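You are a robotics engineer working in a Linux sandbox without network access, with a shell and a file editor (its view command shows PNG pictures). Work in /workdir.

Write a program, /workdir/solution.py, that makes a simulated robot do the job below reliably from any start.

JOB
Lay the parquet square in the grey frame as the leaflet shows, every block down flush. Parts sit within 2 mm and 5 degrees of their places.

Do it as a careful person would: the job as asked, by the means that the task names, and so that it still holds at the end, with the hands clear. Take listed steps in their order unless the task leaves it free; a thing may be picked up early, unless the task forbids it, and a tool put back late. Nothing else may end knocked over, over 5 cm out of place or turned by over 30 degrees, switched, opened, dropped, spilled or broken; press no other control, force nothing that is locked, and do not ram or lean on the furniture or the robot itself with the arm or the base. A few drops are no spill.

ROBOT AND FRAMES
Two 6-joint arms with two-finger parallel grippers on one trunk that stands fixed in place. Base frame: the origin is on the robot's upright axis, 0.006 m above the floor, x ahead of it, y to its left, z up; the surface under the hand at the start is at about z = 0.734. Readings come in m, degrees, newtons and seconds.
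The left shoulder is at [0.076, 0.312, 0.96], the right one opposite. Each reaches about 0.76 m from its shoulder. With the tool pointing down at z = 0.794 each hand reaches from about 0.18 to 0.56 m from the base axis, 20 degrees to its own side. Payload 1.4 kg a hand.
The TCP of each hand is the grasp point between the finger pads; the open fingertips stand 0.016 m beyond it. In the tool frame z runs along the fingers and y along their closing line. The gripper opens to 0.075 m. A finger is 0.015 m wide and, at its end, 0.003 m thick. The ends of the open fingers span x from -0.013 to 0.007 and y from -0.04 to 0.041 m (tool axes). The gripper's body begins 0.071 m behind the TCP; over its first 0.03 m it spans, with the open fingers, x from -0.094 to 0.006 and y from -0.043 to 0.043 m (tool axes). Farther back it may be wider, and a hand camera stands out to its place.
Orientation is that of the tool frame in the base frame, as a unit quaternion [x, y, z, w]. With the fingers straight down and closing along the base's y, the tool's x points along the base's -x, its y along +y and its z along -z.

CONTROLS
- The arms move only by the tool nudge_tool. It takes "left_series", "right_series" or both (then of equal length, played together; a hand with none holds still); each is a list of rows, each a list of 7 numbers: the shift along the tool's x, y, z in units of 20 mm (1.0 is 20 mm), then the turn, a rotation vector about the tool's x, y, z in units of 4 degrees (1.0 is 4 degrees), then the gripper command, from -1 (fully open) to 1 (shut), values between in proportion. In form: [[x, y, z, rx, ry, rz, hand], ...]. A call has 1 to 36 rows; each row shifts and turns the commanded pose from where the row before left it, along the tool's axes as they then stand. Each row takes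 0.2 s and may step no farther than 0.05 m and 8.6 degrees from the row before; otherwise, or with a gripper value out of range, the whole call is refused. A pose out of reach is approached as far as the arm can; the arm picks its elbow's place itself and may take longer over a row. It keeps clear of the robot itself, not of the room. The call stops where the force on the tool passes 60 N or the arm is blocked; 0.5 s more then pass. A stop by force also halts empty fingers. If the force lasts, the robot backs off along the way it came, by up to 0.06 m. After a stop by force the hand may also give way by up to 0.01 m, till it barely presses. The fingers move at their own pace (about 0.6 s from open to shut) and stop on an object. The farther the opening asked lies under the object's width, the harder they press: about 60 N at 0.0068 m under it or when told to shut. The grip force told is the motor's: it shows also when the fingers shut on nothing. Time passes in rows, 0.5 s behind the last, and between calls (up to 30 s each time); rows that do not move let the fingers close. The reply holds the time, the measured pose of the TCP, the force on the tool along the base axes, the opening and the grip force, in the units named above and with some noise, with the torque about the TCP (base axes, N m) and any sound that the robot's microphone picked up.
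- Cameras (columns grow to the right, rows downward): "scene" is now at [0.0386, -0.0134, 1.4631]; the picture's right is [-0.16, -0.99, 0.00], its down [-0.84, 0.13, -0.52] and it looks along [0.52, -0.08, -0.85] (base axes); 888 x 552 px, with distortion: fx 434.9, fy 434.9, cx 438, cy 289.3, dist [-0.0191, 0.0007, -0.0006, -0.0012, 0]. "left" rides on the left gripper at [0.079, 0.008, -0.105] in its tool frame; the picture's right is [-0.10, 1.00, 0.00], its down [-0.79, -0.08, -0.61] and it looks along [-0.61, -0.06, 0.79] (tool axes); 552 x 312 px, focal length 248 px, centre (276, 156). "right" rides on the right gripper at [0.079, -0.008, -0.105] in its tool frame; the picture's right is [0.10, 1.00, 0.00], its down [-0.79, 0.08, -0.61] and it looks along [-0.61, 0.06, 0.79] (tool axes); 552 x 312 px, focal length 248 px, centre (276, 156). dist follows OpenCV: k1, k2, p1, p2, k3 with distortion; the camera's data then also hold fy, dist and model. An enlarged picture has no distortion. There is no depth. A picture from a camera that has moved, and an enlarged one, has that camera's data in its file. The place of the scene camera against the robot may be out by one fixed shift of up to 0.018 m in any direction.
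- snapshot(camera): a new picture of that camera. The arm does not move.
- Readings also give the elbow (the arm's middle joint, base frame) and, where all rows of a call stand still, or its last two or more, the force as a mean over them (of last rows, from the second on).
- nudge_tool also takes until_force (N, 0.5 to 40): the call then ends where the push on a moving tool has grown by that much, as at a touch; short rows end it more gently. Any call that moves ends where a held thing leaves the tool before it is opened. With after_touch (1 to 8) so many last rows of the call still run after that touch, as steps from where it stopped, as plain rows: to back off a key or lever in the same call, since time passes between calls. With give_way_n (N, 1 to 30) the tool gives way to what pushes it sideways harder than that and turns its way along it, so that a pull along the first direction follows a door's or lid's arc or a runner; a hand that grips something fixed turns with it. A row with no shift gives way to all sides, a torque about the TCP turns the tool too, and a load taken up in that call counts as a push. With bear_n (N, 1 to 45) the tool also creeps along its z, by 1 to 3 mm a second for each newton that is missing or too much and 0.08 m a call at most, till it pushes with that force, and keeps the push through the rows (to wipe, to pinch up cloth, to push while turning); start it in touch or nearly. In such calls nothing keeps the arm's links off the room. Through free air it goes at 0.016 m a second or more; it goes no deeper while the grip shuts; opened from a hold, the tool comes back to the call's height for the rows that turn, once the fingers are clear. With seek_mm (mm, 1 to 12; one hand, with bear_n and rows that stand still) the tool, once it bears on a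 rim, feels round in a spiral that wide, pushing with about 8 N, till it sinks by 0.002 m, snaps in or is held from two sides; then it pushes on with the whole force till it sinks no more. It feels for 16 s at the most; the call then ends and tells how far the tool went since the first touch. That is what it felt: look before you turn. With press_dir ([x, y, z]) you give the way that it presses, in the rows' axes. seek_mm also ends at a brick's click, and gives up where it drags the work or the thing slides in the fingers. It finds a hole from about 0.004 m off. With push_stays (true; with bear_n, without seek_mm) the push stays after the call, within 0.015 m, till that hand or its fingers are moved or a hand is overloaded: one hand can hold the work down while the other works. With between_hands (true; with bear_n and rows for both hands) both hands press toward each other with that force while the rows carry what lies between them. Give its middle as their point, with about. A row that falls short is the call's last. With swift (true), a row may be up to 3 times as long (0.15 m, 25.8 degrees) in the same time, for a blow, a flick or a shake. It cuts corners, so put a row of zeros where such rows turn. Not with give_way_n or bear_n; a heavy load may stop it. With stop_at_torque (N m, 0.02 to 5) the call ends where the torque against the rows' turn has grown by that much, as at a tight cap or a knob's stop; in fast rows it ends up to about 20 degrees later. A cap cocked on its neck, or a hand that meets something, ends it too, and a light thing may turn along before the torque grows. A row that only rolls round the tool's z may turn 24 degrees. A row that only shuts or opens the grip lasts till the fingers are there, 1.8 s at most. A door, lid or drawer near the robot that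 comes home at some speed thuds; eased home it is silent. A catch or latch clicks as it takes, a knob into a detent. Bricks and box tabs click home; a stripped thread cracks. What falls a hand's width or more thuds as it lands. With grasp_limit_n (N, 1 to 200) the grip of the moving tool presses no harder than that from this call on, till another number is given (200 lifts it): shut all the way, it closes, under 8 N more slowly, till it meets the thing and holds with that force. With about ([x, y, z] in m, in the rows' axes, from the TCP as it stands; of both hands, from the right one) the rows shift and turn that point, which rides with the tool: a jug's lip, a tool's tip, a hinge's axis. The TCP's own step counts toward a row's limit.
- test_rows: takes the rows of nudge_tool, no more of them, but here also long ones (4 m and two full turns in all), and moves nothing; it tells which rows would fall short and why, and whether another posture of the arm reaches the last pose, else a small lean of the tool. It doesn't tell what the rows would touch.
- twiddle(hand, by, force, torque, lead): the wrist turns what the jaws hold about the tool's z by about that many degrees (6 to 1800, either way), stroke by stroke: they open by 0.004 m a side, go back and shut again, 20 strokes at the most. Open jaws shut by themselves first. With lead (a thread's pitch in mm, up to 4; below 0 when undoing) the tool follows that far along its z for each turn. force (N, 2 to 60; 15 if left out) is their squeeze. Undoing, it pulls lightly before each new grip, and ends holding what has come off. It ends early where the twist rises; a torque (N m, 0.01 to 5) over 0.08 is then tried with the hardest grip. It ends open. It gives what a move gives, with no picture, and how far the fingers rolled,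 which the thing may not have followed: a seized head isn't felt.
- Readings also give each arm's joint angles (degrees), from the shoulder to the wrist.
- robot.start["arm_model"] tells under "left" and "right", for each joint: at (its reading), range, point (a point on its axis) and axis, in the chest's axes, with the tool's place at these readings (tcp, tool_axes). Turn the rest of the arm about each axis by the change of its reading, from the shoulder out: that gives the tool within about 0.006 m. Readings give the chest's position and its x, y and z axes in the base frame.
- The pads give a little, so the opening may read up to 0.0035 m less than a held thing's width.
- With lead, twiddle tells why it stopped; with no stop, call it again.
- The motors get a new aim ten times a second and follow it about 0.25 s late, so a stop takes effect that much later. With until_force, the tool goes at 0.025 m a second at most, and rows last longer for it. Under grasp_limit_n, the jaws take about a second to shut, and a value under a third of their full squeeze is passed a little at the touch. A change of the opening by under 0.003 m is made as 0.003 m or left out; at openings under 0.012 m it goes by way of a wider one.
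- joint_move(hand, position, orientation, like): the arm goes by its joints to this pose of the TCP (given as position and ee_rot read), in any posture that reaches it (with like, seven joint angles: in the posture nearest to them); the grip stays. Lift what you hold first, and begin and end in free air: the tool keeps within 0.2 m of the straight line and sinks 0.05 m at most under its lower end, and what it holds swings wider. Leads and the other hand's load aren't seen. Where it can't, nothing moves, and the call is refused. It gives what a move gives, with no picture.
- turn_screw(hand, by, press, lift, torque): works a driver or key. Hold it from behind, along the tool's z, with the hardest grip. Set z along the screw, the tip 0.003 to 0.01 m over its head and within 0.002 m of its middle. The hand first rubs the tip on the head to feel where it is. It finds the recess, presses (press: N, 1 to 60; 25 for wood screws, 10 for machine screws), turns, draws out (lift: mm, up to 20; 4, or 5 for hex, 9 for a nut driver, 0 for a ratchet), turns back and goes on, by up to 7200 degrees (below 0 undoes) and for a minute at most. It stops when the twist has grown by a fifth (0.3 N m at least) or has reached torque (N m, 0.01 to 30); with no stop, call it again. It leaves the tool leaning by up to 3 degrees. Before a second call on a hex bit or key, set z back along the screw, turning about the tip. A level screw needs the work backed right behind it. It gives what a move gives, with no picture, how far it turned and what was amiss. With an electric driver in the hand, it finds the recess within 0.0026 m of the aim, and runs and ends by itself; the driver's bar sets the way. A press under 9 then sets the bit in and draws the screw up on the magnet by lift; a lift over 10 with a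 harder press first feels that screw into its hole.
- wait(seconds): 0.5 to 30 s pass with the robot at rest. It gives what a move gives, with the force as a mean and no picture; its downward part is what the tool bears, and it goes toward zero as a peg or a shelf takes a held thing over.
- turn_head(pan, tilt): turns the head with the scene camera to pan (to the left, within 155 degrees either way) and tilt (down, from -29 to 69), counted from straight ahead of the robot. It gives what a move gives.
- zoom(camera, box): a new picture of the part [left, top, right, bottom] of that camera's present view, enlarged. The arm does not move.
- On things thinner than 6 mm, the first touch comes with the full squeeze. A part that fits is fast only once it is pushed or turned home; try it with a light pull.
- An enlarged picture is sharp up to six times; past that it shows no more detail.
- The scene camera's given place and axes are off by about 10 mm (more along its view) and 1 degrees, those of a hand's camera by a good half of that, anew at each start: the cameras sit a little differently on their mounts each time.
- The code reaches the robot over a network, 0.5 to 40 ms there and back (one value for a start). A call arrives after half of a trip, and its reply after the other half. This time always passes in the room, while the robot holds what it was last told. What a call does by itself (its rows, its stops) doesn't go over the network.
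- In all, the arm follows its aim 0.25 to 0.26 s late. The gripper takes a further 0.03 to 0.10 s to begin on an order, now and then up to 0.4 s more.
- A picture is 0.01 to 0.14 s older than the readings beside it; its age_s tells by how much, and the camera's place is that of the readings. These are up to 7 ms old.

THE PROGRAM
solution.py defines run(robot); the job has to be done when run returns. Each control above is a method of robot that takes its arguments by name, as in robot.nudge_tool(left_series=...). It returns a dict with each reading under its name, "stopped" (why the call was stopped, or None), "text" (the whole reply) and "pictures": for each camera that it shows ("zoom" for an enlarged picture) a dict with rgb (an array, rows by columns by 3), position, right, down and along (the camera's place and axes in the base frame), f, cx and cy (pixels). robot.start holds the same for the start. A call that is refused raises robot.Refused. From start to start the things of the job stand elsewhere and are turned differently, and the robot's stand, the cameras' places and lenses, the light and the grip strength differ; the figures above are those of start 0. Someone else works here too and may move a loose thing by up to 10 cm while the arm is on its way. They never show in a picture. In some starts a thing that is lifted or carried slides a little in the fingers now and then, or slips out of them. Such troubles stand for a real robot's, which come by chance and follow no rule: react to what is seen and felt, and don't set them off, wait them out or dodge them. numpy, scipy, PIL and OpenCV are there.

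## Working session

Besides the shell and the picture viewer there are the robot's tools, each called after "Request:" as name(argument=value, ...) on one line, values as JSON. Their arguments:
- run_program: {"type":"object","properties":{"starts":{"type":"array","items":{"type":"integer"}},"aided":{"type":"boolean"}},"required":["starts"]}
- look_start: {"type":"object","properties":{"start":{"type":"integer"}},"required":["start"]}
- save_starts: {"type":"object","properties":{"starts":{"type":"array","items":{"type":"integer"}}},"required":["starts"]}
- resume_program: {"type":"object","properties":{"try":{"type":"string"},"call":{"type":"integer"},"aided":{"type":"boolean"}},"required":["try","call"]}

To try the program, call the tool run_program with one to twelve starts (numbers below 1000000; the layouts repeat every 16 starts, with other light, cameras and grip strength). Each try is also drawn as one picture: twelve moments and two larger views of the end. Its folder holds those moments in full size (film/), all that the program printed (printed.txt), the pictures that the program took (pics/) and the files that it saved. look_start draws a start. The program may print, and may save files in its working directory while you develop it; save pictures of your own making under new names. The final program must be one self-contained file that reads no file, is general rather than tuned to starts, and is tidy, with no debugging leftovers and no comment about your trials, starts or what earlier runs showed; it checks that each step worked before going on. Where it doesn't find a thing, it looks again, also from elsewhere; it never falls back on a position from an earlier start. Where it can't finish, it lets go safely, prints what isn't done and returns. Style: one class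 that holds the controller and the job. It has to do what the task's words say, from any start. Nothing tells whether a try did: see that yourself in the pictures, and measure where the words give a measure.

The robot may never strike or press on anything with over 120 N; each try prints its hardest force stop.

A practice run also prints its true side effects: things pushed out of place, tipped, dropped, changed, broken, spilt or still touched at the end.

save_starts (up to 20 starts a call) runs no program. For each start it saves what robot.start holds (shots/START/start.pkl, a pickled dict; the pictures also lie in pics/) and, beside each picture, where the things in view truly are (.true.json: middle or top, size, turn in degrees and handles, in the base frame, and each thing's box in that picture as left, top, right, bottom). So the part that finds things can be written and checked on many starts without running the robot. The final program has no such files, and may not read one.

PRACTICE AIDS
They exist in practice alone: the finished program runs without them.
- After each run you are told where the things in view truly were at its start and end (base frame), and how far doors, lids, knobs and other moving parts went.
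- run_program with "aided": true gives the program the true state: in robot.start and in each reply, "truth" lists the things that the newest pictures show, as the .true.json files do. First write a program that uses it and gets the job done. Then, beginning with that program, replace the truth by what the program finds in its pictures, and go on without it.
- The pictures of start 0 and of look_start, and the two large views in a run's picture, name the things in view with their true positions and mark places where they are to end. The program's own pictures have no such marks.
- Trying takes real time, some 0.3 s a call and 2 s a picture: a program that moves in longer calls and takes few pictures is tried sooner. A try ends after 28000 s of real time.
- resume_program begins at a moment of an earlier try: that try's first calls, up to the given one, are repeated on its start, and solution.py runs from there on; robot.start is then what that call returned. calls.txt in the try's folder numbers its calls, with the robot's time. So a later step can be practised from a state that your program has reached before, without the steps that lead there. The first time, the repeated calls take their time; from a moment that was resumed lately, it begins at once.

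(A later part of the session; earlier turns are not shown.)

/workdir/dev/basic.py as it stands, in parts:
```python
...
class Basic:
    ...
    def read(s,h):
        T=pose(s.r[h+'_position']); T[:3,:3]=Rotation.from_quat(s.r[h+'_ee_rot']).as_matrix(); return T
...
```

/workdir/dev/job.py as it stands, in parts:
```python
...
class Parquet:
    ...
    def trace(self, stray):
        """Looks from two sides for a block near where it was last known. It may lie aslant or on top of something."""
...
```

```bash
cd /workdir && python3 dev/brief.py runs/026_start19 | cut -c1-300; head -30 runs/026_start19/trace.txt | cut -c1-170
```

```text
== runs/026_start19 => NO:walnut0.53/0.94/0.94 w0.98/0.98/0.98[0.4 1. 0. 0.] o0.92/0.92/0.92[0.3 0.8 0. 0.] NO:oak0.62/0.62/0.62 trace oak<0.3 -95.6 19.1 y180.0 t0.0> add_block oak <0.3 -95.7 19.1 y180.0 t0.0> trace walnut<9.7 -67.1 19.0 y180.0 t0.0> add_block walnut <10.8 -67.9 29.5 y-0.2 t12.4>
13 poke r walnut@11,-68 c1 [-0. -0. -0.01] TOP  => NO:walnut0.62/0.90/0.90 w0.96/0.96/0.98[0.9 1. 0. 0.1] o0.92/0.92/0.92[0.3 0.8 0. 0.] NO:oak0.62/0.62/0.62 trace oak<0.3 -95.7 19.1 y180.0 t0.0> add_block oak <0.3 -95.7 19.1 y180.0 t0.0> trace walnut<10.8 -67.9 19.0 y179.8 t0.0> add_block walnut <1
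32 poke r walnut@11,-68 c1 [-0. -0. -0.01] TOP  => NO:walnut0.75/0.75/0.76 o0.92/0.92/0.92[0.2 0.8 0. 0.] NO:oak0.70/0.70/0.70 trace oak<0.3 -95.7 19.1 y180.0 t0.0> add_block oak <-3.7 -92.6 24.2 y179.7 t18.6> trace walnut<11.1 -68.3 19.0 y179.5 t0.0> add_block walnut <11.0 -66.3 29.8 y-0.7 t9.9> =>
63 sweep  
63 poke r walnut@67,5 c1 [0. 0. 0.] TOP  => w[-0.2 0.8 -0. 0.] w0.94/0.98[0.6 -1.4 10.4 -0.7]
71 poke r walnut@9,-65 c1 [-0. -0. -0.01] TOP  => NO:walnut0.63/0.91/0.91 o0.92/0.92/0.92[0.2 0.8 0. 0.] NO:oak0.75/0.75/0.75 trace oak<0.2 -95.6 19.1 y180.0 t0.0> add_block oak <-1.9 -95.0 24.7 y178.6 t14.8> trace walnut<8.9 -65.1 19.0 y179.2 t0.0> add_block walnut <10.4 -65.3 28.3 y179.0 t8.7> => 
102 sweep  
102 poke r walnut@10,-65 c1 [-0. -0. -0.01] TOP  => w0.65/0.96/0.96[-2.4 1. 0. -2.8]
109 poke r walnut@12,-68 c2 [-0. -0. 0.] 
112 ->   => w0.92/0.92/0.92[-2.4 1. 0. -2.8]
115 poke r walnut@12,-68 c2 [-0. -0. 0.]  => w0.96/0.96/0.96[-3.7 2.9 0. -2.5] o0.86/0.86/0.86[-0.6 0.6 0.1 -0.]
123 relay  
123 ->   => w[-0.8 0.8 -0. -0.] o[0.2 0.3 0. -0.] o0.93/0.93/0.93[0. 0.8 -0. 0.] w[0.6 0.6 -0. -0.1] w[0.7 0.8 -0. 0.] o[0.3 0.5 0. -0.] NO:oak0.67/0.67/0.67 trace oak<0.6 -95.6 19.1 y180.0 t0.0> add_block oak <0.8 -95.7 19.1 y180.0 t0.0> trace walnut<13.2 -69.4 19.0 y177.5 t0.0> add_block walnut <1
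141 sweep  
141 poke r walnut@12,-67 c2 [-0. -0. -0.01] TOP  => w0.70/0.96/0.96[-4. 3. 0. -2.4] o0.90/0.90/0.90[-0.7 0.6 0.1 -0.]
148 relay  
148 ->   => w[-0.8 0.8 -0. 0.] o[0.2 0.3 0. -0.] o0.93/0.93/0.93[0. 0.8 -0. 0.] w[0.6 0.6 -0. -0.1] w[0.7 0.8 -0. 0.] o[0.3 0.5 0. -0.] NO:oak0.67/0.68/0.67 trace oak<0.7 -95.6 19.1 y180.0 t0.0> add_block oak <0.8 -95.7 19.1 y180.0 t0.0> trace walnut<13.5 -69.5 19.0 y177.6 t0.0> add_block walnut <12
166 sweep  
166 poke r walnut@12,-67 c2 [-0. -0. -0.01] TOP  => w0.90/0.92/0.89[-4.5 1.9 0. -3.] o0.92/0.92/0.92[-0.7 0.6 0.1 -0.]
173 poke r walnut@14,-68 c2 [-0. -0. 0.]  => w0.90/0.88/0.88[-4. 3.1 0. -2.3] o0.88/0.88/0.88[-0.7 0.6 0.1 -0.]
181 relay  
181 ->   => w[-1.1 0.9 -0. 0.1] o[0.2 0.3 0. -0.] o0.93/0.93/0.93[0. 0.8 -0. 0.] w[0.6 0.6 -0. -0.1] w[0.7 0.8 -0. 0.] o[0.3 0.5 0. -0.] NO:oak0.68/0.68/0.68 trace oak<0.7 -95.6 19.1 y180.0 t0.0> add_block oak <-1.8 -96.1 25.6 y178.3 t14.9> trace walnut<13.5 -69.6 19.0 y177.7 t0.0> add_block walnut 
199 sweep   => w[-1.1 0.9 -0. 0.1] o[0.1 0.3 0. -0.] o0.91/0.93/0.88[-0.4 0.8 -0. 0.] w[1. 0.6 -0. -0.1] w[0.7 0.8 -0. 0.] o[0.3 0.5 0. -0.] w[-9.4 1. 10. 0.] trace oak<-1.8 -96.1 25.6 y178.3 t14.9> add_block oak <0.8 -95.7 19.1 y180.0 t0.0>
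211 sweep  
211 pick r walnut@19,-68 c1 [-32,180,12,0] 
216 lay r c2 (-0.4 1. 27.) (0.2 1.6 22.7) (0.1 0.4 11.) | => w0.94/0.94/0.94[-0. 0.6 -0. 0.1]
230 pick r maple@-134,253 c1 [-23,180,0,0] 
235 lay r c1 (-1. -0.2 25.5) (0.1 -0.6 24.8) (-0.7 -0.2 11.7) | => m[-1.2 -0.6 0. -1.7]
250 poke r maple@-18,-37 c3 [-0. 0. 0.]  => m[0.6 -1.1 -0. -1.2]
258 poke r maple@-20,-37 c2 [-0. -0. 0.]  => m[-1.3 1.3 0. -0.]
266 poke r maple@-18,-39 c2 [-0. 0. 0.]  => m0.86/1.00[0.9 -0.9 -0. -0.1]
274 pick r maple@-144,172 c0 [20,0,12,0] 
279 lay r c2 (-2.2 -0.9 26.6) (1.3 0.8 23.9) (0.1 0.8 12.3) | => m[1. -2.1 0. -0.9]
294 poke r maple@20,36 c2 [0. 0. 0.]  => m[0.5 1.2 -0. -0.1]
302 pick l maple@-141,382 c3 [-14,180,33,0] 
307 lay l c3 (1. 3.5 27.3) (0.2 0.6 26.) (1.2 -0.1 14.4) | => m[0.5 -1.7 0. -0.] m[-1.9 -0. 0. -0.2] m[1.3 0.8 0. -0.2] w0.57/1.00[-0.1 -1.3 -0. -0.1]
323 poke r maple@-36,20 c2 [-0. 0. 0.]  => m[1. 0.9 -0. -0.] w[-0.2 -0.3 -0. -0.1]
331 relay  | => 
348 pick r maple@-194,200 c0 [-1,180,0,0] 
353 lay r c0 (-1.9 0.7 26.1) (0.4 0.5 23.1) (0. 0.7 11.7) | => m[0.7 1.4 -0. 0.] m[-1.1 0.1 0. 0.2] w1.00/1.00[-0.7 0.6 -0. -0.2]
368 relay  | => w1.00/1.00/0.97[-0.6 0.3 -0. -0.3]
385 pick r cherry@-128,204 c0 [1,0,0,0] 
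390 lay r c0 (0.5 1.2 24.4) (0.4 -0.1 23.9) (-0.9 -0.8 12.7) | => c[0.8 0.5 0. 0.2] w1.00/1.00/1.00[-0.6 0.3 -0. -0.3]
404 check_flush  m0.5 m0.6 m0.3 w0.5 m0.3 o0.1 c0.1 o-0.1 w-0.3 w0.8 o0.1 w1.0 o0.4
real 830 s, robot 650 s 
final c(0.9 0.5) m(-0.8 0.7) m(1.0 0.9) m(1.3 1.0) m(0.7 1.6) o(0.3 0.3) o(0.1 1.2) o(0.3 0.5) o(-0.8 0.7) w(-0.6 0.2) w(-0.5 -0.6) w(0.8 0.1) w(-0.6 0.1) 
   0 survey
   1   recheck walnut False 0.53/0.94/0.94 n48 moved [0. 0. 0. 0. 0. 0.] slot[-0.2  0.6  0.   0.   0.  -0. ]
   1   recheck walnut True 0.98/0.98/0.98 n52 moved [-0.2 -0.1 -0.  -0.  -0.   0. ] slot[ 0.4  1.   0.  -0.  -0.   0. ]
   1   recheck oak True 0.92/0.92/0.92 n57 moved [-0.1  0.  -0.  -0.   0.   0. ] slot[0.3 0.8 0.  0.  0.  0. ]
   1   recheck oak False 0.62/0.62/0.62 n47 moved [0. 0. 0. 0. 0. 0.] slot[-0.3  0.6  0.1  0.  -0.  -0. ]
   1   trace oak<0.3 -95.6 19.1 y180.0 t0.0>
   2     travel right <8.1 -156.6 108.8 y-82.7 t25.0>
   4       drive 35 miss [-1.7 -0.5 -0.4  0.2  0.3 -0. ] F [-1. -1.  1.] gap 74.7 
   5     look right sup 0.87 n111 [ 0.8   0.1   0.33 -0.04 -0.15 -0.03]
   5     add_block oak <0.3 -95.7 19.1 y180.0 t0.0>
   7   drive 27 miss [ 0.2 -1.8 -1.8 -0.4 -0.3 -0.1] F [ 0. -2.  0.] gap 74.7 
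   7   trace walnut<9.7 -67.1 19.0 y180.0 t0.0>
   8     travel right <17.5 -128.1 108.8 y-82.7 t25.0>
  10       drive 35 miss [ 0.7 -1.1 -0.8 -0.1 -0.3 -0.1] F [ 0. -1.  1.] gap 74.7 
  11     look right sup 0.90 n116 [-0.25 -0.03  0.39  0.03  0.08 -0.07]
  11     add_block walnut <10.8 -67.9 29.5 y-0.2 t12.4>
  13   drive 29 miss [ 1.4 -1.4  1.3 -0.2 -0.2  0.2] F [ 0. -2.  0.] gap 74.7 
  13 poke {arm=right block=walnut<10.8 -67.9 29.5 y179.8 t12.4> start=<35.7 -64.8 56.1 y112.3 t18.0> way=[-0. -0. -1.] lead=0.005 stroke=[-0.   -0.   -0.01] cost=0.8999}
  13   travel right <35.7 -64.8 78.1 y112.3 t18.0>
  15     drive 41 miss [ 0.3 -0.8  1.3 -0.3  0.2  0. ] F [1. 0. 1.] gap 74.7 
  16   look right sup 0.97 n61 [-0.48  0.1  -0.57 -0.07  0.11  0.05]
  17   drive 13 miss [-0.4 -0.7  0.5  0.   0.1 -0.1] F [-1.  0.  1.] gap 0.0 
  18   drive 10 miss [ 1.2  0.1  7.5  0.2 -0.5 -0. ] F [-1. -0.  2.] gap 0.0 
  18 survey
  19   drive 35 miss [-0.3 -2.3 -2.8  0.  -0.2  0. ] F [ 0. -1.  1.] gap 0.0 
  20   recheck walnut False 0.62/0.90/0.90 n46 moved [0. 0. 0. 0. 0. 0.] slot[-1.3  1.4  0.   0.   0.  -0.2]
  20   recheck walnut True 0.96/0.96/0.98 n52 moved [ 0.5 -0.   0.  -0.  -0.   0.1] slot[ 0.9  1.   0.  -0.  -0.   0.1]
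  20   recheck oak True 0.92/0.92/0.92 n57 moved [-0.  0. -0. -0.  0.  0.] slot[0.3 0.8 0.  0.  0.  0. ]
  20   recheck oak False 0.62/0.62/0.62 n47 moved [0. 0. 0. 0. 0. 0.] slot[-0.3  0.7  0.1  0.   0.  -0. ]
  20   trace oak<0.3 -95.7 19.1 y180.0 t0.0>
```

```bash
cd /workdir && cat > tmp/q5.py <<'E'
import re,glob,numpy as np
L=dict(oak=113,walnut=66,maple=38,cherry=19); W=dict(oak=19,walnut=9,maple=19,cherry=19); R={}
for p in sorted(glob.glob('runs/02[136]_start*/trace.txt')):
    T=open(p).read().splitlines(); k=None
    for i,l in enumerate(T):
        if re.match(r' *\d+ lay ',l): k=0
        elif k is not None and re.match(r' *\d+   refresh ',l):
            k+=1
            if k>=3 and k%2:
                s=np.array(re.search(r'slot\[(.*)\]',l).group(1).split(),float); kind=l.split()[2]
                top=s[2]+np.radians(abs(s[3]))*W[kind]+np.radians(abs(s[4]))*L[kind]
                miss=float(re.search(r'miss \[(.*?)\]',T[i-2]).group(1).split()[2])
                R.setdefault((kind,'release' in T[i+1]),[]).append((round(top,1),miss,(k-1)//2))
        elif re.match(r' *\d+ \w',l): k=None
for k,v in sorted(R.items()):
    v=sorted(v); print(k,len(v),np.percentile([x[0] for x in v],[0,25,50,75,90]),' '.join('%.1f/%.1f/%d'%x for x in (v[-14:] if k[1] else v)))
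E
python3 tmp/q5.py
```

```text
Traceback (most recent call last):
  File "/workdir/tmp/q5.py", line 10, in <module>
    s=np.array(re.search(r'slot\[(.*)\]',l).group(1).split(),float); kind=l.split()[2]
               ^^^^^^^^^^^^^^^^^^^^^^^^^^^^^^^^^^
AttributeError: 'NoneType' object has no attribute 'group'
```

```bash
cd /workdir && wc -l dev/*.py
```

```text
  216 dev/arm.py
   36 dev/basic.py
   35 dev/brief.py
   15 dev/build.py
    9 dev/data.py
   22 dev/dbg.py
   10 dev/ed.py
  126 dev/find.py
  101 dev/geo.py
  827 dev/job.py
   50 dev/kin.py
    3 dev/replay.py
  120 dev/spy.py
  309 dev/vis.py
 1879 total
```

```bash
cd /workdir && sed -n 1,420p dev/job.py
```

```text
from arm import *

# Where the blocks of one side lie in the frame, in the leaflet's order; the other sides follow by quarter turns.
PATTERN = {"oak": (0, 2.5), "walnut": (-0.25, 1.75), "maple": (0.5, 1), "cherry": (0, 0)}
COUNTS = {"oak": 4, "walnut": 4, "maple": 4, "cherry": 1}
# The directions in which a block butts against the ring around it.
BUTTS = {"oak": (0, 1, 0), "walnut": (-1, 1, 0), "maple": (1, 1, 0), "cherry": (0, 0, 0)}
DESCENT = 24 * MM
BEARING = 8 * MM
SLIP = np.array([3 * MM, 0.7 * MM, 1.5 * MM, DEG, 1.7 * DEG, DEG])
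RUN_UP = np.array([0.8, 0.5, 0.5, 1.5, 1.5, 2]) * DEG
WORK_AREA = box((-330, 380), (-560, 720), (0,))
PARKED = np.array([95, 5, 100, 75, 0, 0]) * DEG
DETOURS = sorted(itertools.product((0, -0.05, 0.05, -0.11, 0.11), repeat=2), key=lambda pair: abs(pair[0]) + abs(pair[1]))
# The tries to get a block in, in millimetres: the play sought, how much deeper to push, and how widely to feel about.
ATTEMPTS = [(0.5, 0.5, 0), (0.9, 3, 0), (1.4, 4, 3.5), (1.8, 6, -5), (2.5, 8, 6.5)]
FEEL = np.array([(0, 0), (1, 0), (-1, 0), (0, 1), (0, -1), (0.7, 0.7), (-0.7, -0.7), (-0.7, 0.7), (0.7, -0.7), (0, 0)])
MOST_STEPS = 90


class Parquet:
    """Controls the two arms and lays the parquet square."""

    def __init__(self, robot):
        self.robot = robot
        self.reading = robot.start
        self.arms = [self.new_arm(hand) for hand in SIDE]
        self.scene_fix = np.eye(4)
        self.overview = self.frame = self.leaflet = self.shoulders = self.bench = self.ground = None
        self.blocks, self.strays = [], []
        self.setbacks = 0
        self.random = np.random.default_rng(0)

    # Moving the arms.

    def new_arm(self, hand):
        joints = self.read_joints(hand)
        return Record(hand=hand, plan=joints, aim=joints, way=np.zeros(6), gap=FULL_GAP, parked=False,
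                      errors=0 * UNKNOWNS, doubt=np.eye(UNKNOWNS.size), looked_from=joints, from_map=np.eye(4),
                      from_tool=np.eye(4), camera=None, block=None, hold=None)

    def read_tool(self, hand):
        tool = pose(self.reading[hand + "_position"])
        tool[:3, :3] = Rotation.from_quat(self.reading[hand + "_ee_rot"]).as_matrix()
        return tool

    def read_joints(self, hand):
        joints = arm_joints(hand, self.read_tool(hand))
        if joints is None:
            return (np.delete(self.reading[hand + "_joint angles"], 2) - (0, 0, 0, 0, 90, 0)) * DEG
        return joints

    def read_gap(self, arm):
        return self.reading[arm.hand + "_finger_gap"]

    def joints(self, arm):
        return self.read_joints(arm.hand) + arm.errors[BACKLASH] * arm.way

    def tool(self, arm):
        return true_tool(arm.hand, arm.errors, self.joints(arm))

    def nudge(self, arm, rows):
        self.reading = self.robot.nudge_tool(**{arm.hand + "_series": rows})

    def drive(self, arm, path):
        """Takes the joints along a path, aiming each ahead by its slack, which is what friction holds it back."""
        if any(joints is None for joints in path):
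            return False
        rows = []
        for joints in path:
            last = arm_frames(arm.hand, arm.aim)[-1]
            arm.way = np.where(np.abs(joints - arm.plan) > 0.02 * DEG, np.sign(joints - arm.plan), arm.way)
            arm.plan, arm.aim = joints, joints + arm.way * SLACK
            rows += rows_between(last, arm_frames(arm.hand, arm.aim)[-1], arm.gap)
        for first in range(0, len(rows), 36):
            self.nudge(arm, rows[first:first + 36])
            if self.lost_block(arm) or self.reading["stopped"] or "out of reach" in self.reading["text"]:
                self.recover(arm)
                return False
        return True

    def recover(self, arm):
        """Takes up from where the arm has stopped, after backing away from the robot's body if that was in the way."""
        if "robot's body" in self.reading["text"]:
            tool = self.read_tool(arm.hand)
            self.nudge(arm, rows_between(tool, shifted(tool, (0.015, 0, 0.01)), arm.gap))
        arm.plan = arm.aim = self.read_joints(arm.hand)
        arm.way = np.zeros(6)

    def lost_block(self, arm):
        if arm.block and self.read_gap(arm) < THICK / 2:
            block, arm.block = arm.block, None
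            block.pose = self.level(self.tool(arm) @ arm.hold)
            self.mislay(block)
            return True
        return False

    def planned_tool(self, arm):
        return true_tool(arm.hand, arm.errors, arm.plan)

    def glide(self, arm, tools, pace=6 * MM):
        """Moves the tool along straight lines through these poses."""
        return self.drive(arm, lines(arm, [self.planned_tool(arm)] + tools, pace))

    def descend(self, arm, tool, lead=None, onward=()):
        """Comes straight down to a pose. Each joint gets a run-up, so that friction stops it alike every time.

        What it misses by in free air is made up for the next time. On the onward shifts, the hand may touch something.
        """
        top, end = (joints_for(arm, shifted(tool, UP * height)) for height in (DESCENT, 0))
        if top is None or end is None:
            return False
        back = top - np.where(end < top - 0.12 * DEG, -1, 1) * RUN_UP
        path = (lead or [(arm.plan + top) / 2, top]) + [back, back, (back + top) / 2, *np.linspace(top, end, 7)]
        if onward:
            return self.drive(arm, path + lines(arm, [tool] + [shifted(tool, shift) for shift in onward], 4 * MM))
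        if not self.drive(arm, path):
            return False
        miss = (self.joints(arm) - arm.plan) * (1 if lead else 0.7)
        arm.plan, arm.aim = arm.plan + miss, arm.aim + miss
        return True

    def balls(self, arm, tool):
        balls = gripper_balls(tool, max(arm.gap, self.read_gap(arm)))
        return np.r_[balls, block_balls(placed(arm.block, tool @ arm.hold))] if arm.block else balls

    def swing(self, arm, first, last):
        """The joints on a way between two postures that starts and ends gently."""
        travel = norm(true_tool(arm.hand, arm.errors, last)[:3, 3] - true_tool(arm.hand, arm.errors, first)[:3, 3])
        return eased(first, last, int(max(np.abs(last - first).max() / (4.5 * DEG), travel / 0.022)) + 1)

    def keel(self, arm, tool):
        """The point under the held block's middle, or else under the tool, that is as low as their lowest part."""
        return np.r_[(tool @ arm.hold if arm.block else tool)[:2, 3], lowest(self.balls(arm, tool))]

    def route(self, arm, stops):
        """A path through these poses, and how clear of the walls it stays.

        It keeps their height and carries a block along straight lines, so that one that slips falls on the bench.
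        """
        path, room = [], np.inf
        for first, last in zip(stops, stops[1:]):
            ends = joints_for(arm, first), joints_for(arm, last)
            if any(joints is None for joints in ends):
                return None, -np.inf
            steps = self.swing(arm, *ends)
            for joints, point in zip(steps, eased(self.keel(arm, first), self.keel(arm, last), len(steps))):
                tool = true_tool(arm.hand, arm.errors, joints)
                shift = point - self.keel(arm, tool)
                tool = toward(arm, toward(arm, tool, shift * UP), shift * (1 - UP) * bool(arm.block))
                path.append(joints_for(arm, tool))
                room = min(room, wall_room(arm, tool, self.balls(arm, tool), self.leaflet))
        return path, room

    def carry_height(self):
        tops = [carry(block.pose, block.shape.corners)[:, 2].max() for block in self.lying()]
        return max(tops + [self.frame.pose[2, 3] + THICK]) + 0.018

    def crossing(self, arm, tool, high):
        """A path over everything on the bench, round the walls and down to a pose; empty if there is none."""
        start = self.planned_tool(arm)
        height = self.carry_height() + (0.08 if high else 0)
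        first, last = (toward(arm, end, UP * max(height - self.keel(arm, end)[2], 0)) for end in (start, tool))
        best, best_room = None, -np.inf
        for out, back in DETOURS:
            stops = [shifted(end, (by, 0, 0)) for end, by in ((first, out), (last, back)) if by]
            if arm.block and not all(self.on_ground(self.keel(arm, stop)[:2]) for stop in stops):
                continue
            path, room = self.route(arm, [first] + stops + [last])
            if room > best_room + 2 * MM:
                best, best_room = path, room
            if room > 0.025:
                break
        if best_room < 0:
            return []
        return [joints for joints in lines(arm, [start, first], 0.01) + best + lines(arm, [last, tool], 0.012) if joints is not None]

    def travel(self, arm, tool):
        if not self.park(*(other for other in self.arms if other is not arm)):
            return False
        path = self.crossing(arm, shifted(tool, UP * DESCENT), arm.parked)
        if path:
            arm.parked = False
        return bool(path) and self.descend(arm, tool, path)

    def park(self, *arms):
        """Swings the arms out to their sides, where the scene camera sees past them."""
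        for arm in arms * 2:
            if not arm.parked:
                joints = PARKED * (SIDE[arm.hand], 1, 1, 1, 1, 1)
                path = self.frame and self.crossing(arm, true_tool(arm.hand, arm.errors, joints), True)
                arm.parked = self.drive(arm, path or self.swing(arm, arm.plan, joints))
        return all(arm.parked for arm in arms)

    def grip(self, arm, gap):
        arm.gap = gap
        return self.drive(arm, [arm.plan] * 2)

    # Seeing.

    def scene_view(self, box):
        view = make_view(self.robot.zoom(camera="scene", box=[int(value) for value in box])["pictures"]["zoom"])
        view.pose = self.scene_fix @ view.pose
        for body in (self.leaflet, self.shoulders):
            if body:
                hide(view, carry(body.pose, body.shape.corners[:4]), 3)
        for arm in self.arms:
            if not arm.parked:
                links = arm_frames(arm.hand, self.joints(arm) + joint_errors(arm.errors, self.joints(arm)))
                hide_arm(view, arm.hand, [inverse(arm.from_map) @ link for link in links[:-1]] + [self.tool(arm)], self.read_gap(arm))
        return view

    def scene_box(self, points):
        pixels = np.clip(project(self.overview, points), 0, self.overview.hidden.shape[::-1])
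        return np.r_[pixels.min(axis=0), pixels.max(axis=0)]

    def close_up(self, body, margin):
        """Views of a body from the scene camera: one, or none if it is out of the picture."""
        corners = carry(body.pose, body.shape.corners)
        box = self.scene_box((corners[:, None] + np.c_[rectangle(margin, margin), np.zeros(4)]).reshape(-1, 3))
        return [self.scene_view(box)] if np.all(box[2:] - box[:2] > 20) else []

    def aim_head(self, pan, tilt):
        """Turns the head and finds the frame from there."""
        self.reading = self.robot.turn_head(pan=float(pan), tilt=float(tilt))
        height, width = self.robot.start["pictures"]["scene"]["rgb"].shape[:2]
        self.overview = self.scene_view((0, 0, width, height))
        found = find_frame([self.overview])
        if found:
            views = self.close_up(found, 0.02)
            for search in (True, False):
                found = locate(views, found, [], spread_of(4, 8, 1, 1), search)
        return found if found and found.support > 0.7 else None

    def find_workplace(self):
        """Finds the frame, levels the scene camera by it, and finds the leaflet and the robot's own shoulder plate."""
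        found = self.aim_head(0, 58) or self.aim_head(25, 54) or self.aim_head(-25, 54)
        if found:
            found = self.aim_head(np.arctan(carry(found.pose, WORK_AREA.mean(axis=0))[1]) / DEG, 58)
        if not found:
            return False
        self.frame = Record(shape=FRAME, pose=flat_pose(*found.pose[:3, 3], yaw_of(found.pose)))
        self.bench = self.frame.pose[2, 3] - PLATE
        self.scene_fix = self.frame.pose @ inverse(found.pose)
        self.overview.pose = self.scene_fix @ self.overview.pose
        self.leaflet = find_leaflet(self.overview, self.frame)
        self.shoulders = locate([self.overview], SHOULDERS, [], spread_of(10, 10, 0.1, 1))
        return True

    def lying(self, *left_out):
        left_out += tuple(arm.block for arm in self.arms)
        return [block for block in self.blocks if not any(block is other for other in left_out)]

    def missing(self, kind):
        return sum(block.kind == kind for block in self.blocks) < COUNTS[kind]

    def mislay(self, block):
        """Takes a block that isn't where it was thought to be off the map."""
        self.blocks = [other for other in self.blocks if other is not block]
        self.strays.insert(0, block)
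        block.doubted = True

    def is_vacant(self, body):
        return not any(overlap(body, other) for other in [self.frame] + self.lying())

    def discover(self, views, corners, lift):
        """Adds the missing blocks that the views show with their undersides this far above the bench."""
        area = np.array([corners.min(axis=0), corners.max(axis=0)])[:, :2]
        z = self.bench + lift + THICK
        known = [self.frame] + self.lying()
        maps = outline_maps(views, area, z, THICK, 4)
        finds = []
        for kind in filter(self.missing, PATTERN):
            for guess, search in itertools.product(proposals(maps, area, z, [SHAPES[kind].outline], SYMMETRY[kind], 25), (False, True)):
                found = locate(views, Record(shape=SHAPES[kind], pose=guess), known, spread_of(4, 0.5, 0.1, 3), search)
                finds.append((likeness(views, kind, found, known), kind, found))
        for score, kind, found in sorted(finds, key=lambda find: -find[0]):
            if score > (0.5 if self.missing(kind) else 0.8) and self.is_vacant(found):
                self.add_block(kind, found.pose)

    def add_block(self, kind, where):
        block = Record(kind=kind, shape=SHAPES[kind], pose=where, goal=None, doubted=False, mends=0)
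        for slot, turn in itertools.product(self.slots(kind), symmetries(kind)):
            if norm(offsets(placed(block, where @ turn), slot)[:, :2]).max() < 0.012:
                block.pose, block.goal = where @ turn, slot
        self.blocks.append(block)

    def in_frame(self, where):
        return np.abs((inverse(self.frame.pose) @ where)[:2, 3]).max() < FRAME_INNER

    def level(self, where):
        """The pose of a block that lies flat on the bench or the frame's floor below this one."""
        return flat_pose(*where[:2, 3], self.bench + PLATE * self.in_frame(where) + THICK, yaw_of(where))

    def refresh(self, block, views, *spreads, best=0.65):
        """Fits a block near where it was taken to be; farther off, or within a second spread, only if that fits clearly better."""
        guess, block.doubted = placed(block, block.pose), True
        for spread, handicap in zip(spreads[:1] + spreads, (0, 0.02, 0.08)):
            if best < 0.92:
                found = locate(views, guess, [self.frame] + self.lying(block), spread, search=handicap > 0)
                if merit(found) - handicap > best:
                    block.pose, block.doubted, best = found.pose, False, merit(found) - handicap
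        return not block.doubted

    def side_views(self, where, arms, distance):
        """Views of a place from one hand's camera, across the scene camera's line of sight: one, or none if that fails."""
        point = np.r_[where[:2], self.bench + 0.03]
        plans = []
        for arm, heading, pitch in itertools.product(arms, range(-90, 91, 30), (-20, 0, 25)):
            tool = shifted(fingertips(heading * DEG, pitch * DEG), point) @ pose((0.02, 0, -distance))
            alike = unit(point - carry(tool, arm.camera[:3, 3])) @ unit(point - self.overview.pose[:3, 3])
            plans.append(Record(arm=arm, tool=tool, cost=self.pose_cost(arm, tool) + 5 * alike))
        for plan in ranked(plans)[:1]:
            plan.arm.gap = FULL_GAP
            if self.travel(plan.arm, plan.tool):
                return [view for view in [self.look(plan.arm)] if view.placed]
        return []

    def trace(self, stray):
        """Looks from two sides for a block near where it was last known. It may lie aslant or on top of something."""
        views = self.close_up(stray, 0.06) + self.side_views(stray.pose[:3, 3], self.arms, 0.09)
        area = stray.pose[:2, 3] + np.array([[-1], [1]]) * (0.07 + stray.shape.outline[0, 0])
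        known = [self.frame] + self.lying()
        guesses = [shifted(stray.pose, UP * lift * MM) for lift in (0, 6, 12, 18)]
        for view, z in itertools.product(views, self.bench + THICK + np.array([2, 11, 20, 29]) * MM):
            guesses += proposals(outline_maps([view], area, z, THICK, 4), area, z, [stray.shape.outline], SYMMETRY[stray.kind], 8)
        finds = [placed(stray, guess) for guess in guesses]
        for count, spread in ((16, spread_of(4, 4, 10, 4)), (6, spread_of(4, 4, 10, 4)), (1, spread_of(2, 2, 3, 2))):
            finds = [max((locate(views, guess, known, spread, search) for search in (False, True)), key=merit) for guess in finds]
            finds = sorted(filter(self.is_vacant, finds), key=lambda found: -merit(found) - likeness(views, stray.kind, found, known))[:count]
        for found in finds:
            if likeness(views, stray.kind, found, known) > 0.5:
                flat = locate(views, placed(stray, self.level(found.pose)), known, spread_of(2, 0.1, 0.05, 1.5), False)
                self.add_block(stray.kind, flat.pose if offsets(found, flat.pose)[:, 2].max() < 3 * MM else found.pose)

    def sweep(self):
        """Searches the bench for missing blocks with the hands' cameras, and checks what they find from above."""
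        for point in carry(self.frame.pose, box((-260, 60), (-400, -100, 220, 520), (0,))):
            count = len(self.blocks)
            if any(map(self.missing, PATTERN)):
                for view in self.side_views(point, self.arms, 0.15):
                    self.discover([view], point + box((-260, 260), (-260, 260), (0,)), 0)
            if len(self.blocks) > count:
                self.survey(*self.blocks[count:])

    def check_flush(self):
        """Measures how high the laid blocks stand, from the scene camera and both hands."""
        self.park(*self.arms)
        views = self.close_up(self.frame, 0.005)
        for arm in self.arms:
            views += self.side_views(self.frame.pose[:3, 3], [arm], 0.06)
        for block in self.laid():
            self.refresh(block, views, spread_of(0.7, 1.5, 1.5, 0.3))

    def survey(self, *suspects):
        """Checks the blocks that are in the frame or in doubt, and searches the bench for those that are missing."""
        for block in suspects:
            block.doubted = True
        self.park(*self.arms)
        inside = self.close_up(self.frame, 0.005)
        for block in sorted(self.lying(), key=lambda block: not block.doubted):
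            if block.doubted or block.goal is not None:
                views = self.close_up(block, 0.04) if block.goal is None else inside
                if not self.refresh(block, views, spread_of(2.5 if block.doubted else 1, 0.1, 0.05, 1), spread_of(7, 0.1, 0.05, 6), best=0.75):
                    self.mislay(block)
        for stray in self.strays:
            if stray.doubted and self.missing(stray.kind):
                self.trace(stray)
                self.park(*self.arms)
            stray.doubted = False
        if not any(map(self.missing, PATTERN)):
            return
        corners = carry(self.frame.pose, WORK_AREA)
        left, top, right, bottom = self.scene_box(corners)
        views = [self.scene_view((x, y, x + (right - left) * 0.36, y + (bottom - top) * 0.54))
                 for x in left + (right - left) * np.array([0, 0.32, 0.64]) for y in (top, top + (bottom - top) * 0.46)]
        self.discover(views, corners, 0)
        if any(map(self.missing, PATTERN)):
            self.discover(views, carry(self.frame.pose, FRAME.corners), PLATE)

    def find_fingers(self, arm):
        """Finds where the hand's camera sits from how it sees the fingers at three openings."""
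        sights = []
        for gap in (FULL_GAP, 0.049, 0.023):
            self.grip(arm, gap)
            view = make_view(self.robot.zoom(camera=arm.hand, box=[110, 75, 442, 263])["pictures"]["zoom"])
            view.pose = sights[0][0].pose if sights else inverse(self.read_tool(arm.hand)) @ view.pose
            sights.append((view, finger_bodies(self.read_gap(arm)), []))
        found = fit(sights, np.eye(4), spread_of(5, 5, 0.6, 0.6))
        if found.support > 0.6:
            arm.camera = inverse(found.motion) @ view.pose

    def look(self, arm):
        """Takes a view with the hand's camera, and learns from the things in it how the arm's readings err."""
        view = make_view(self.robot.snapshot(camera=arm.hand)["pictures"][arm.hand])
        joints = self.read_joints(arm.hand)
        forget(arm, joints)
        tool, effects = self.tool(arm), error_effects(arm, joints)
        expected = effects @ arm.doubt @ effects.T
        view.pose = tool @ arm.camera
        for part in gripper_parts(self.read_gap(arm)):
            hide(view, carry(tool, part), 4)
        unloaded = view.hidden.copy()
        if arm.block:
            hide(view, carry(tool @ arm.hold, arm.block.shape.corners), 5)
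        spread = np.hypot(1.3 * np.sqrt(np.diag(expected)), spread_of(2, 2, 0.5, 0.5))
        marks = [self.frame] + [block for block in self.lying() if not block.doubted]
        found = fit([(view, marks, [self.leaflet] + [block for block in self.lying() if block.doubted])], pose(tool[:3, 3]), spread)
        view.placed = found.support > 0.55 and found.count > 15
        if view.placed:
            owner = np.searchsorted(np.cumsum([len(mark.shape.edges) for mark in marks]), found.edge, "right")
            for k, block in enumerate(marks[1:], 1):
                block.doubted = np.sum(owner == k) > 7 and found.borne[owner == k].mean() < 0.4
            noise = 4 * found.covariance + np.diag(spread_of(0.15, 0.15, 0.04, 0.04) ** 2)
            gain = arm.doubt @ effects.T @ np.linalg.inv(expected + noise)
            arm.errors = arm.errors + (gain @ difference(inverse(found.motion) @ tool, tool)).reshape(UNKNOWNS.shape) * UNKNOWNS
            arm.doubt = arm.doubt - gain @ effects @ arm.doubt
            arm.from_map, arm.from_tool = map(inverse, end_errors(arm.errors))
        view.pose, view.hidden, view.maps = self.tool(arm) @ arm.camera, unloaded, {}
        return view
```

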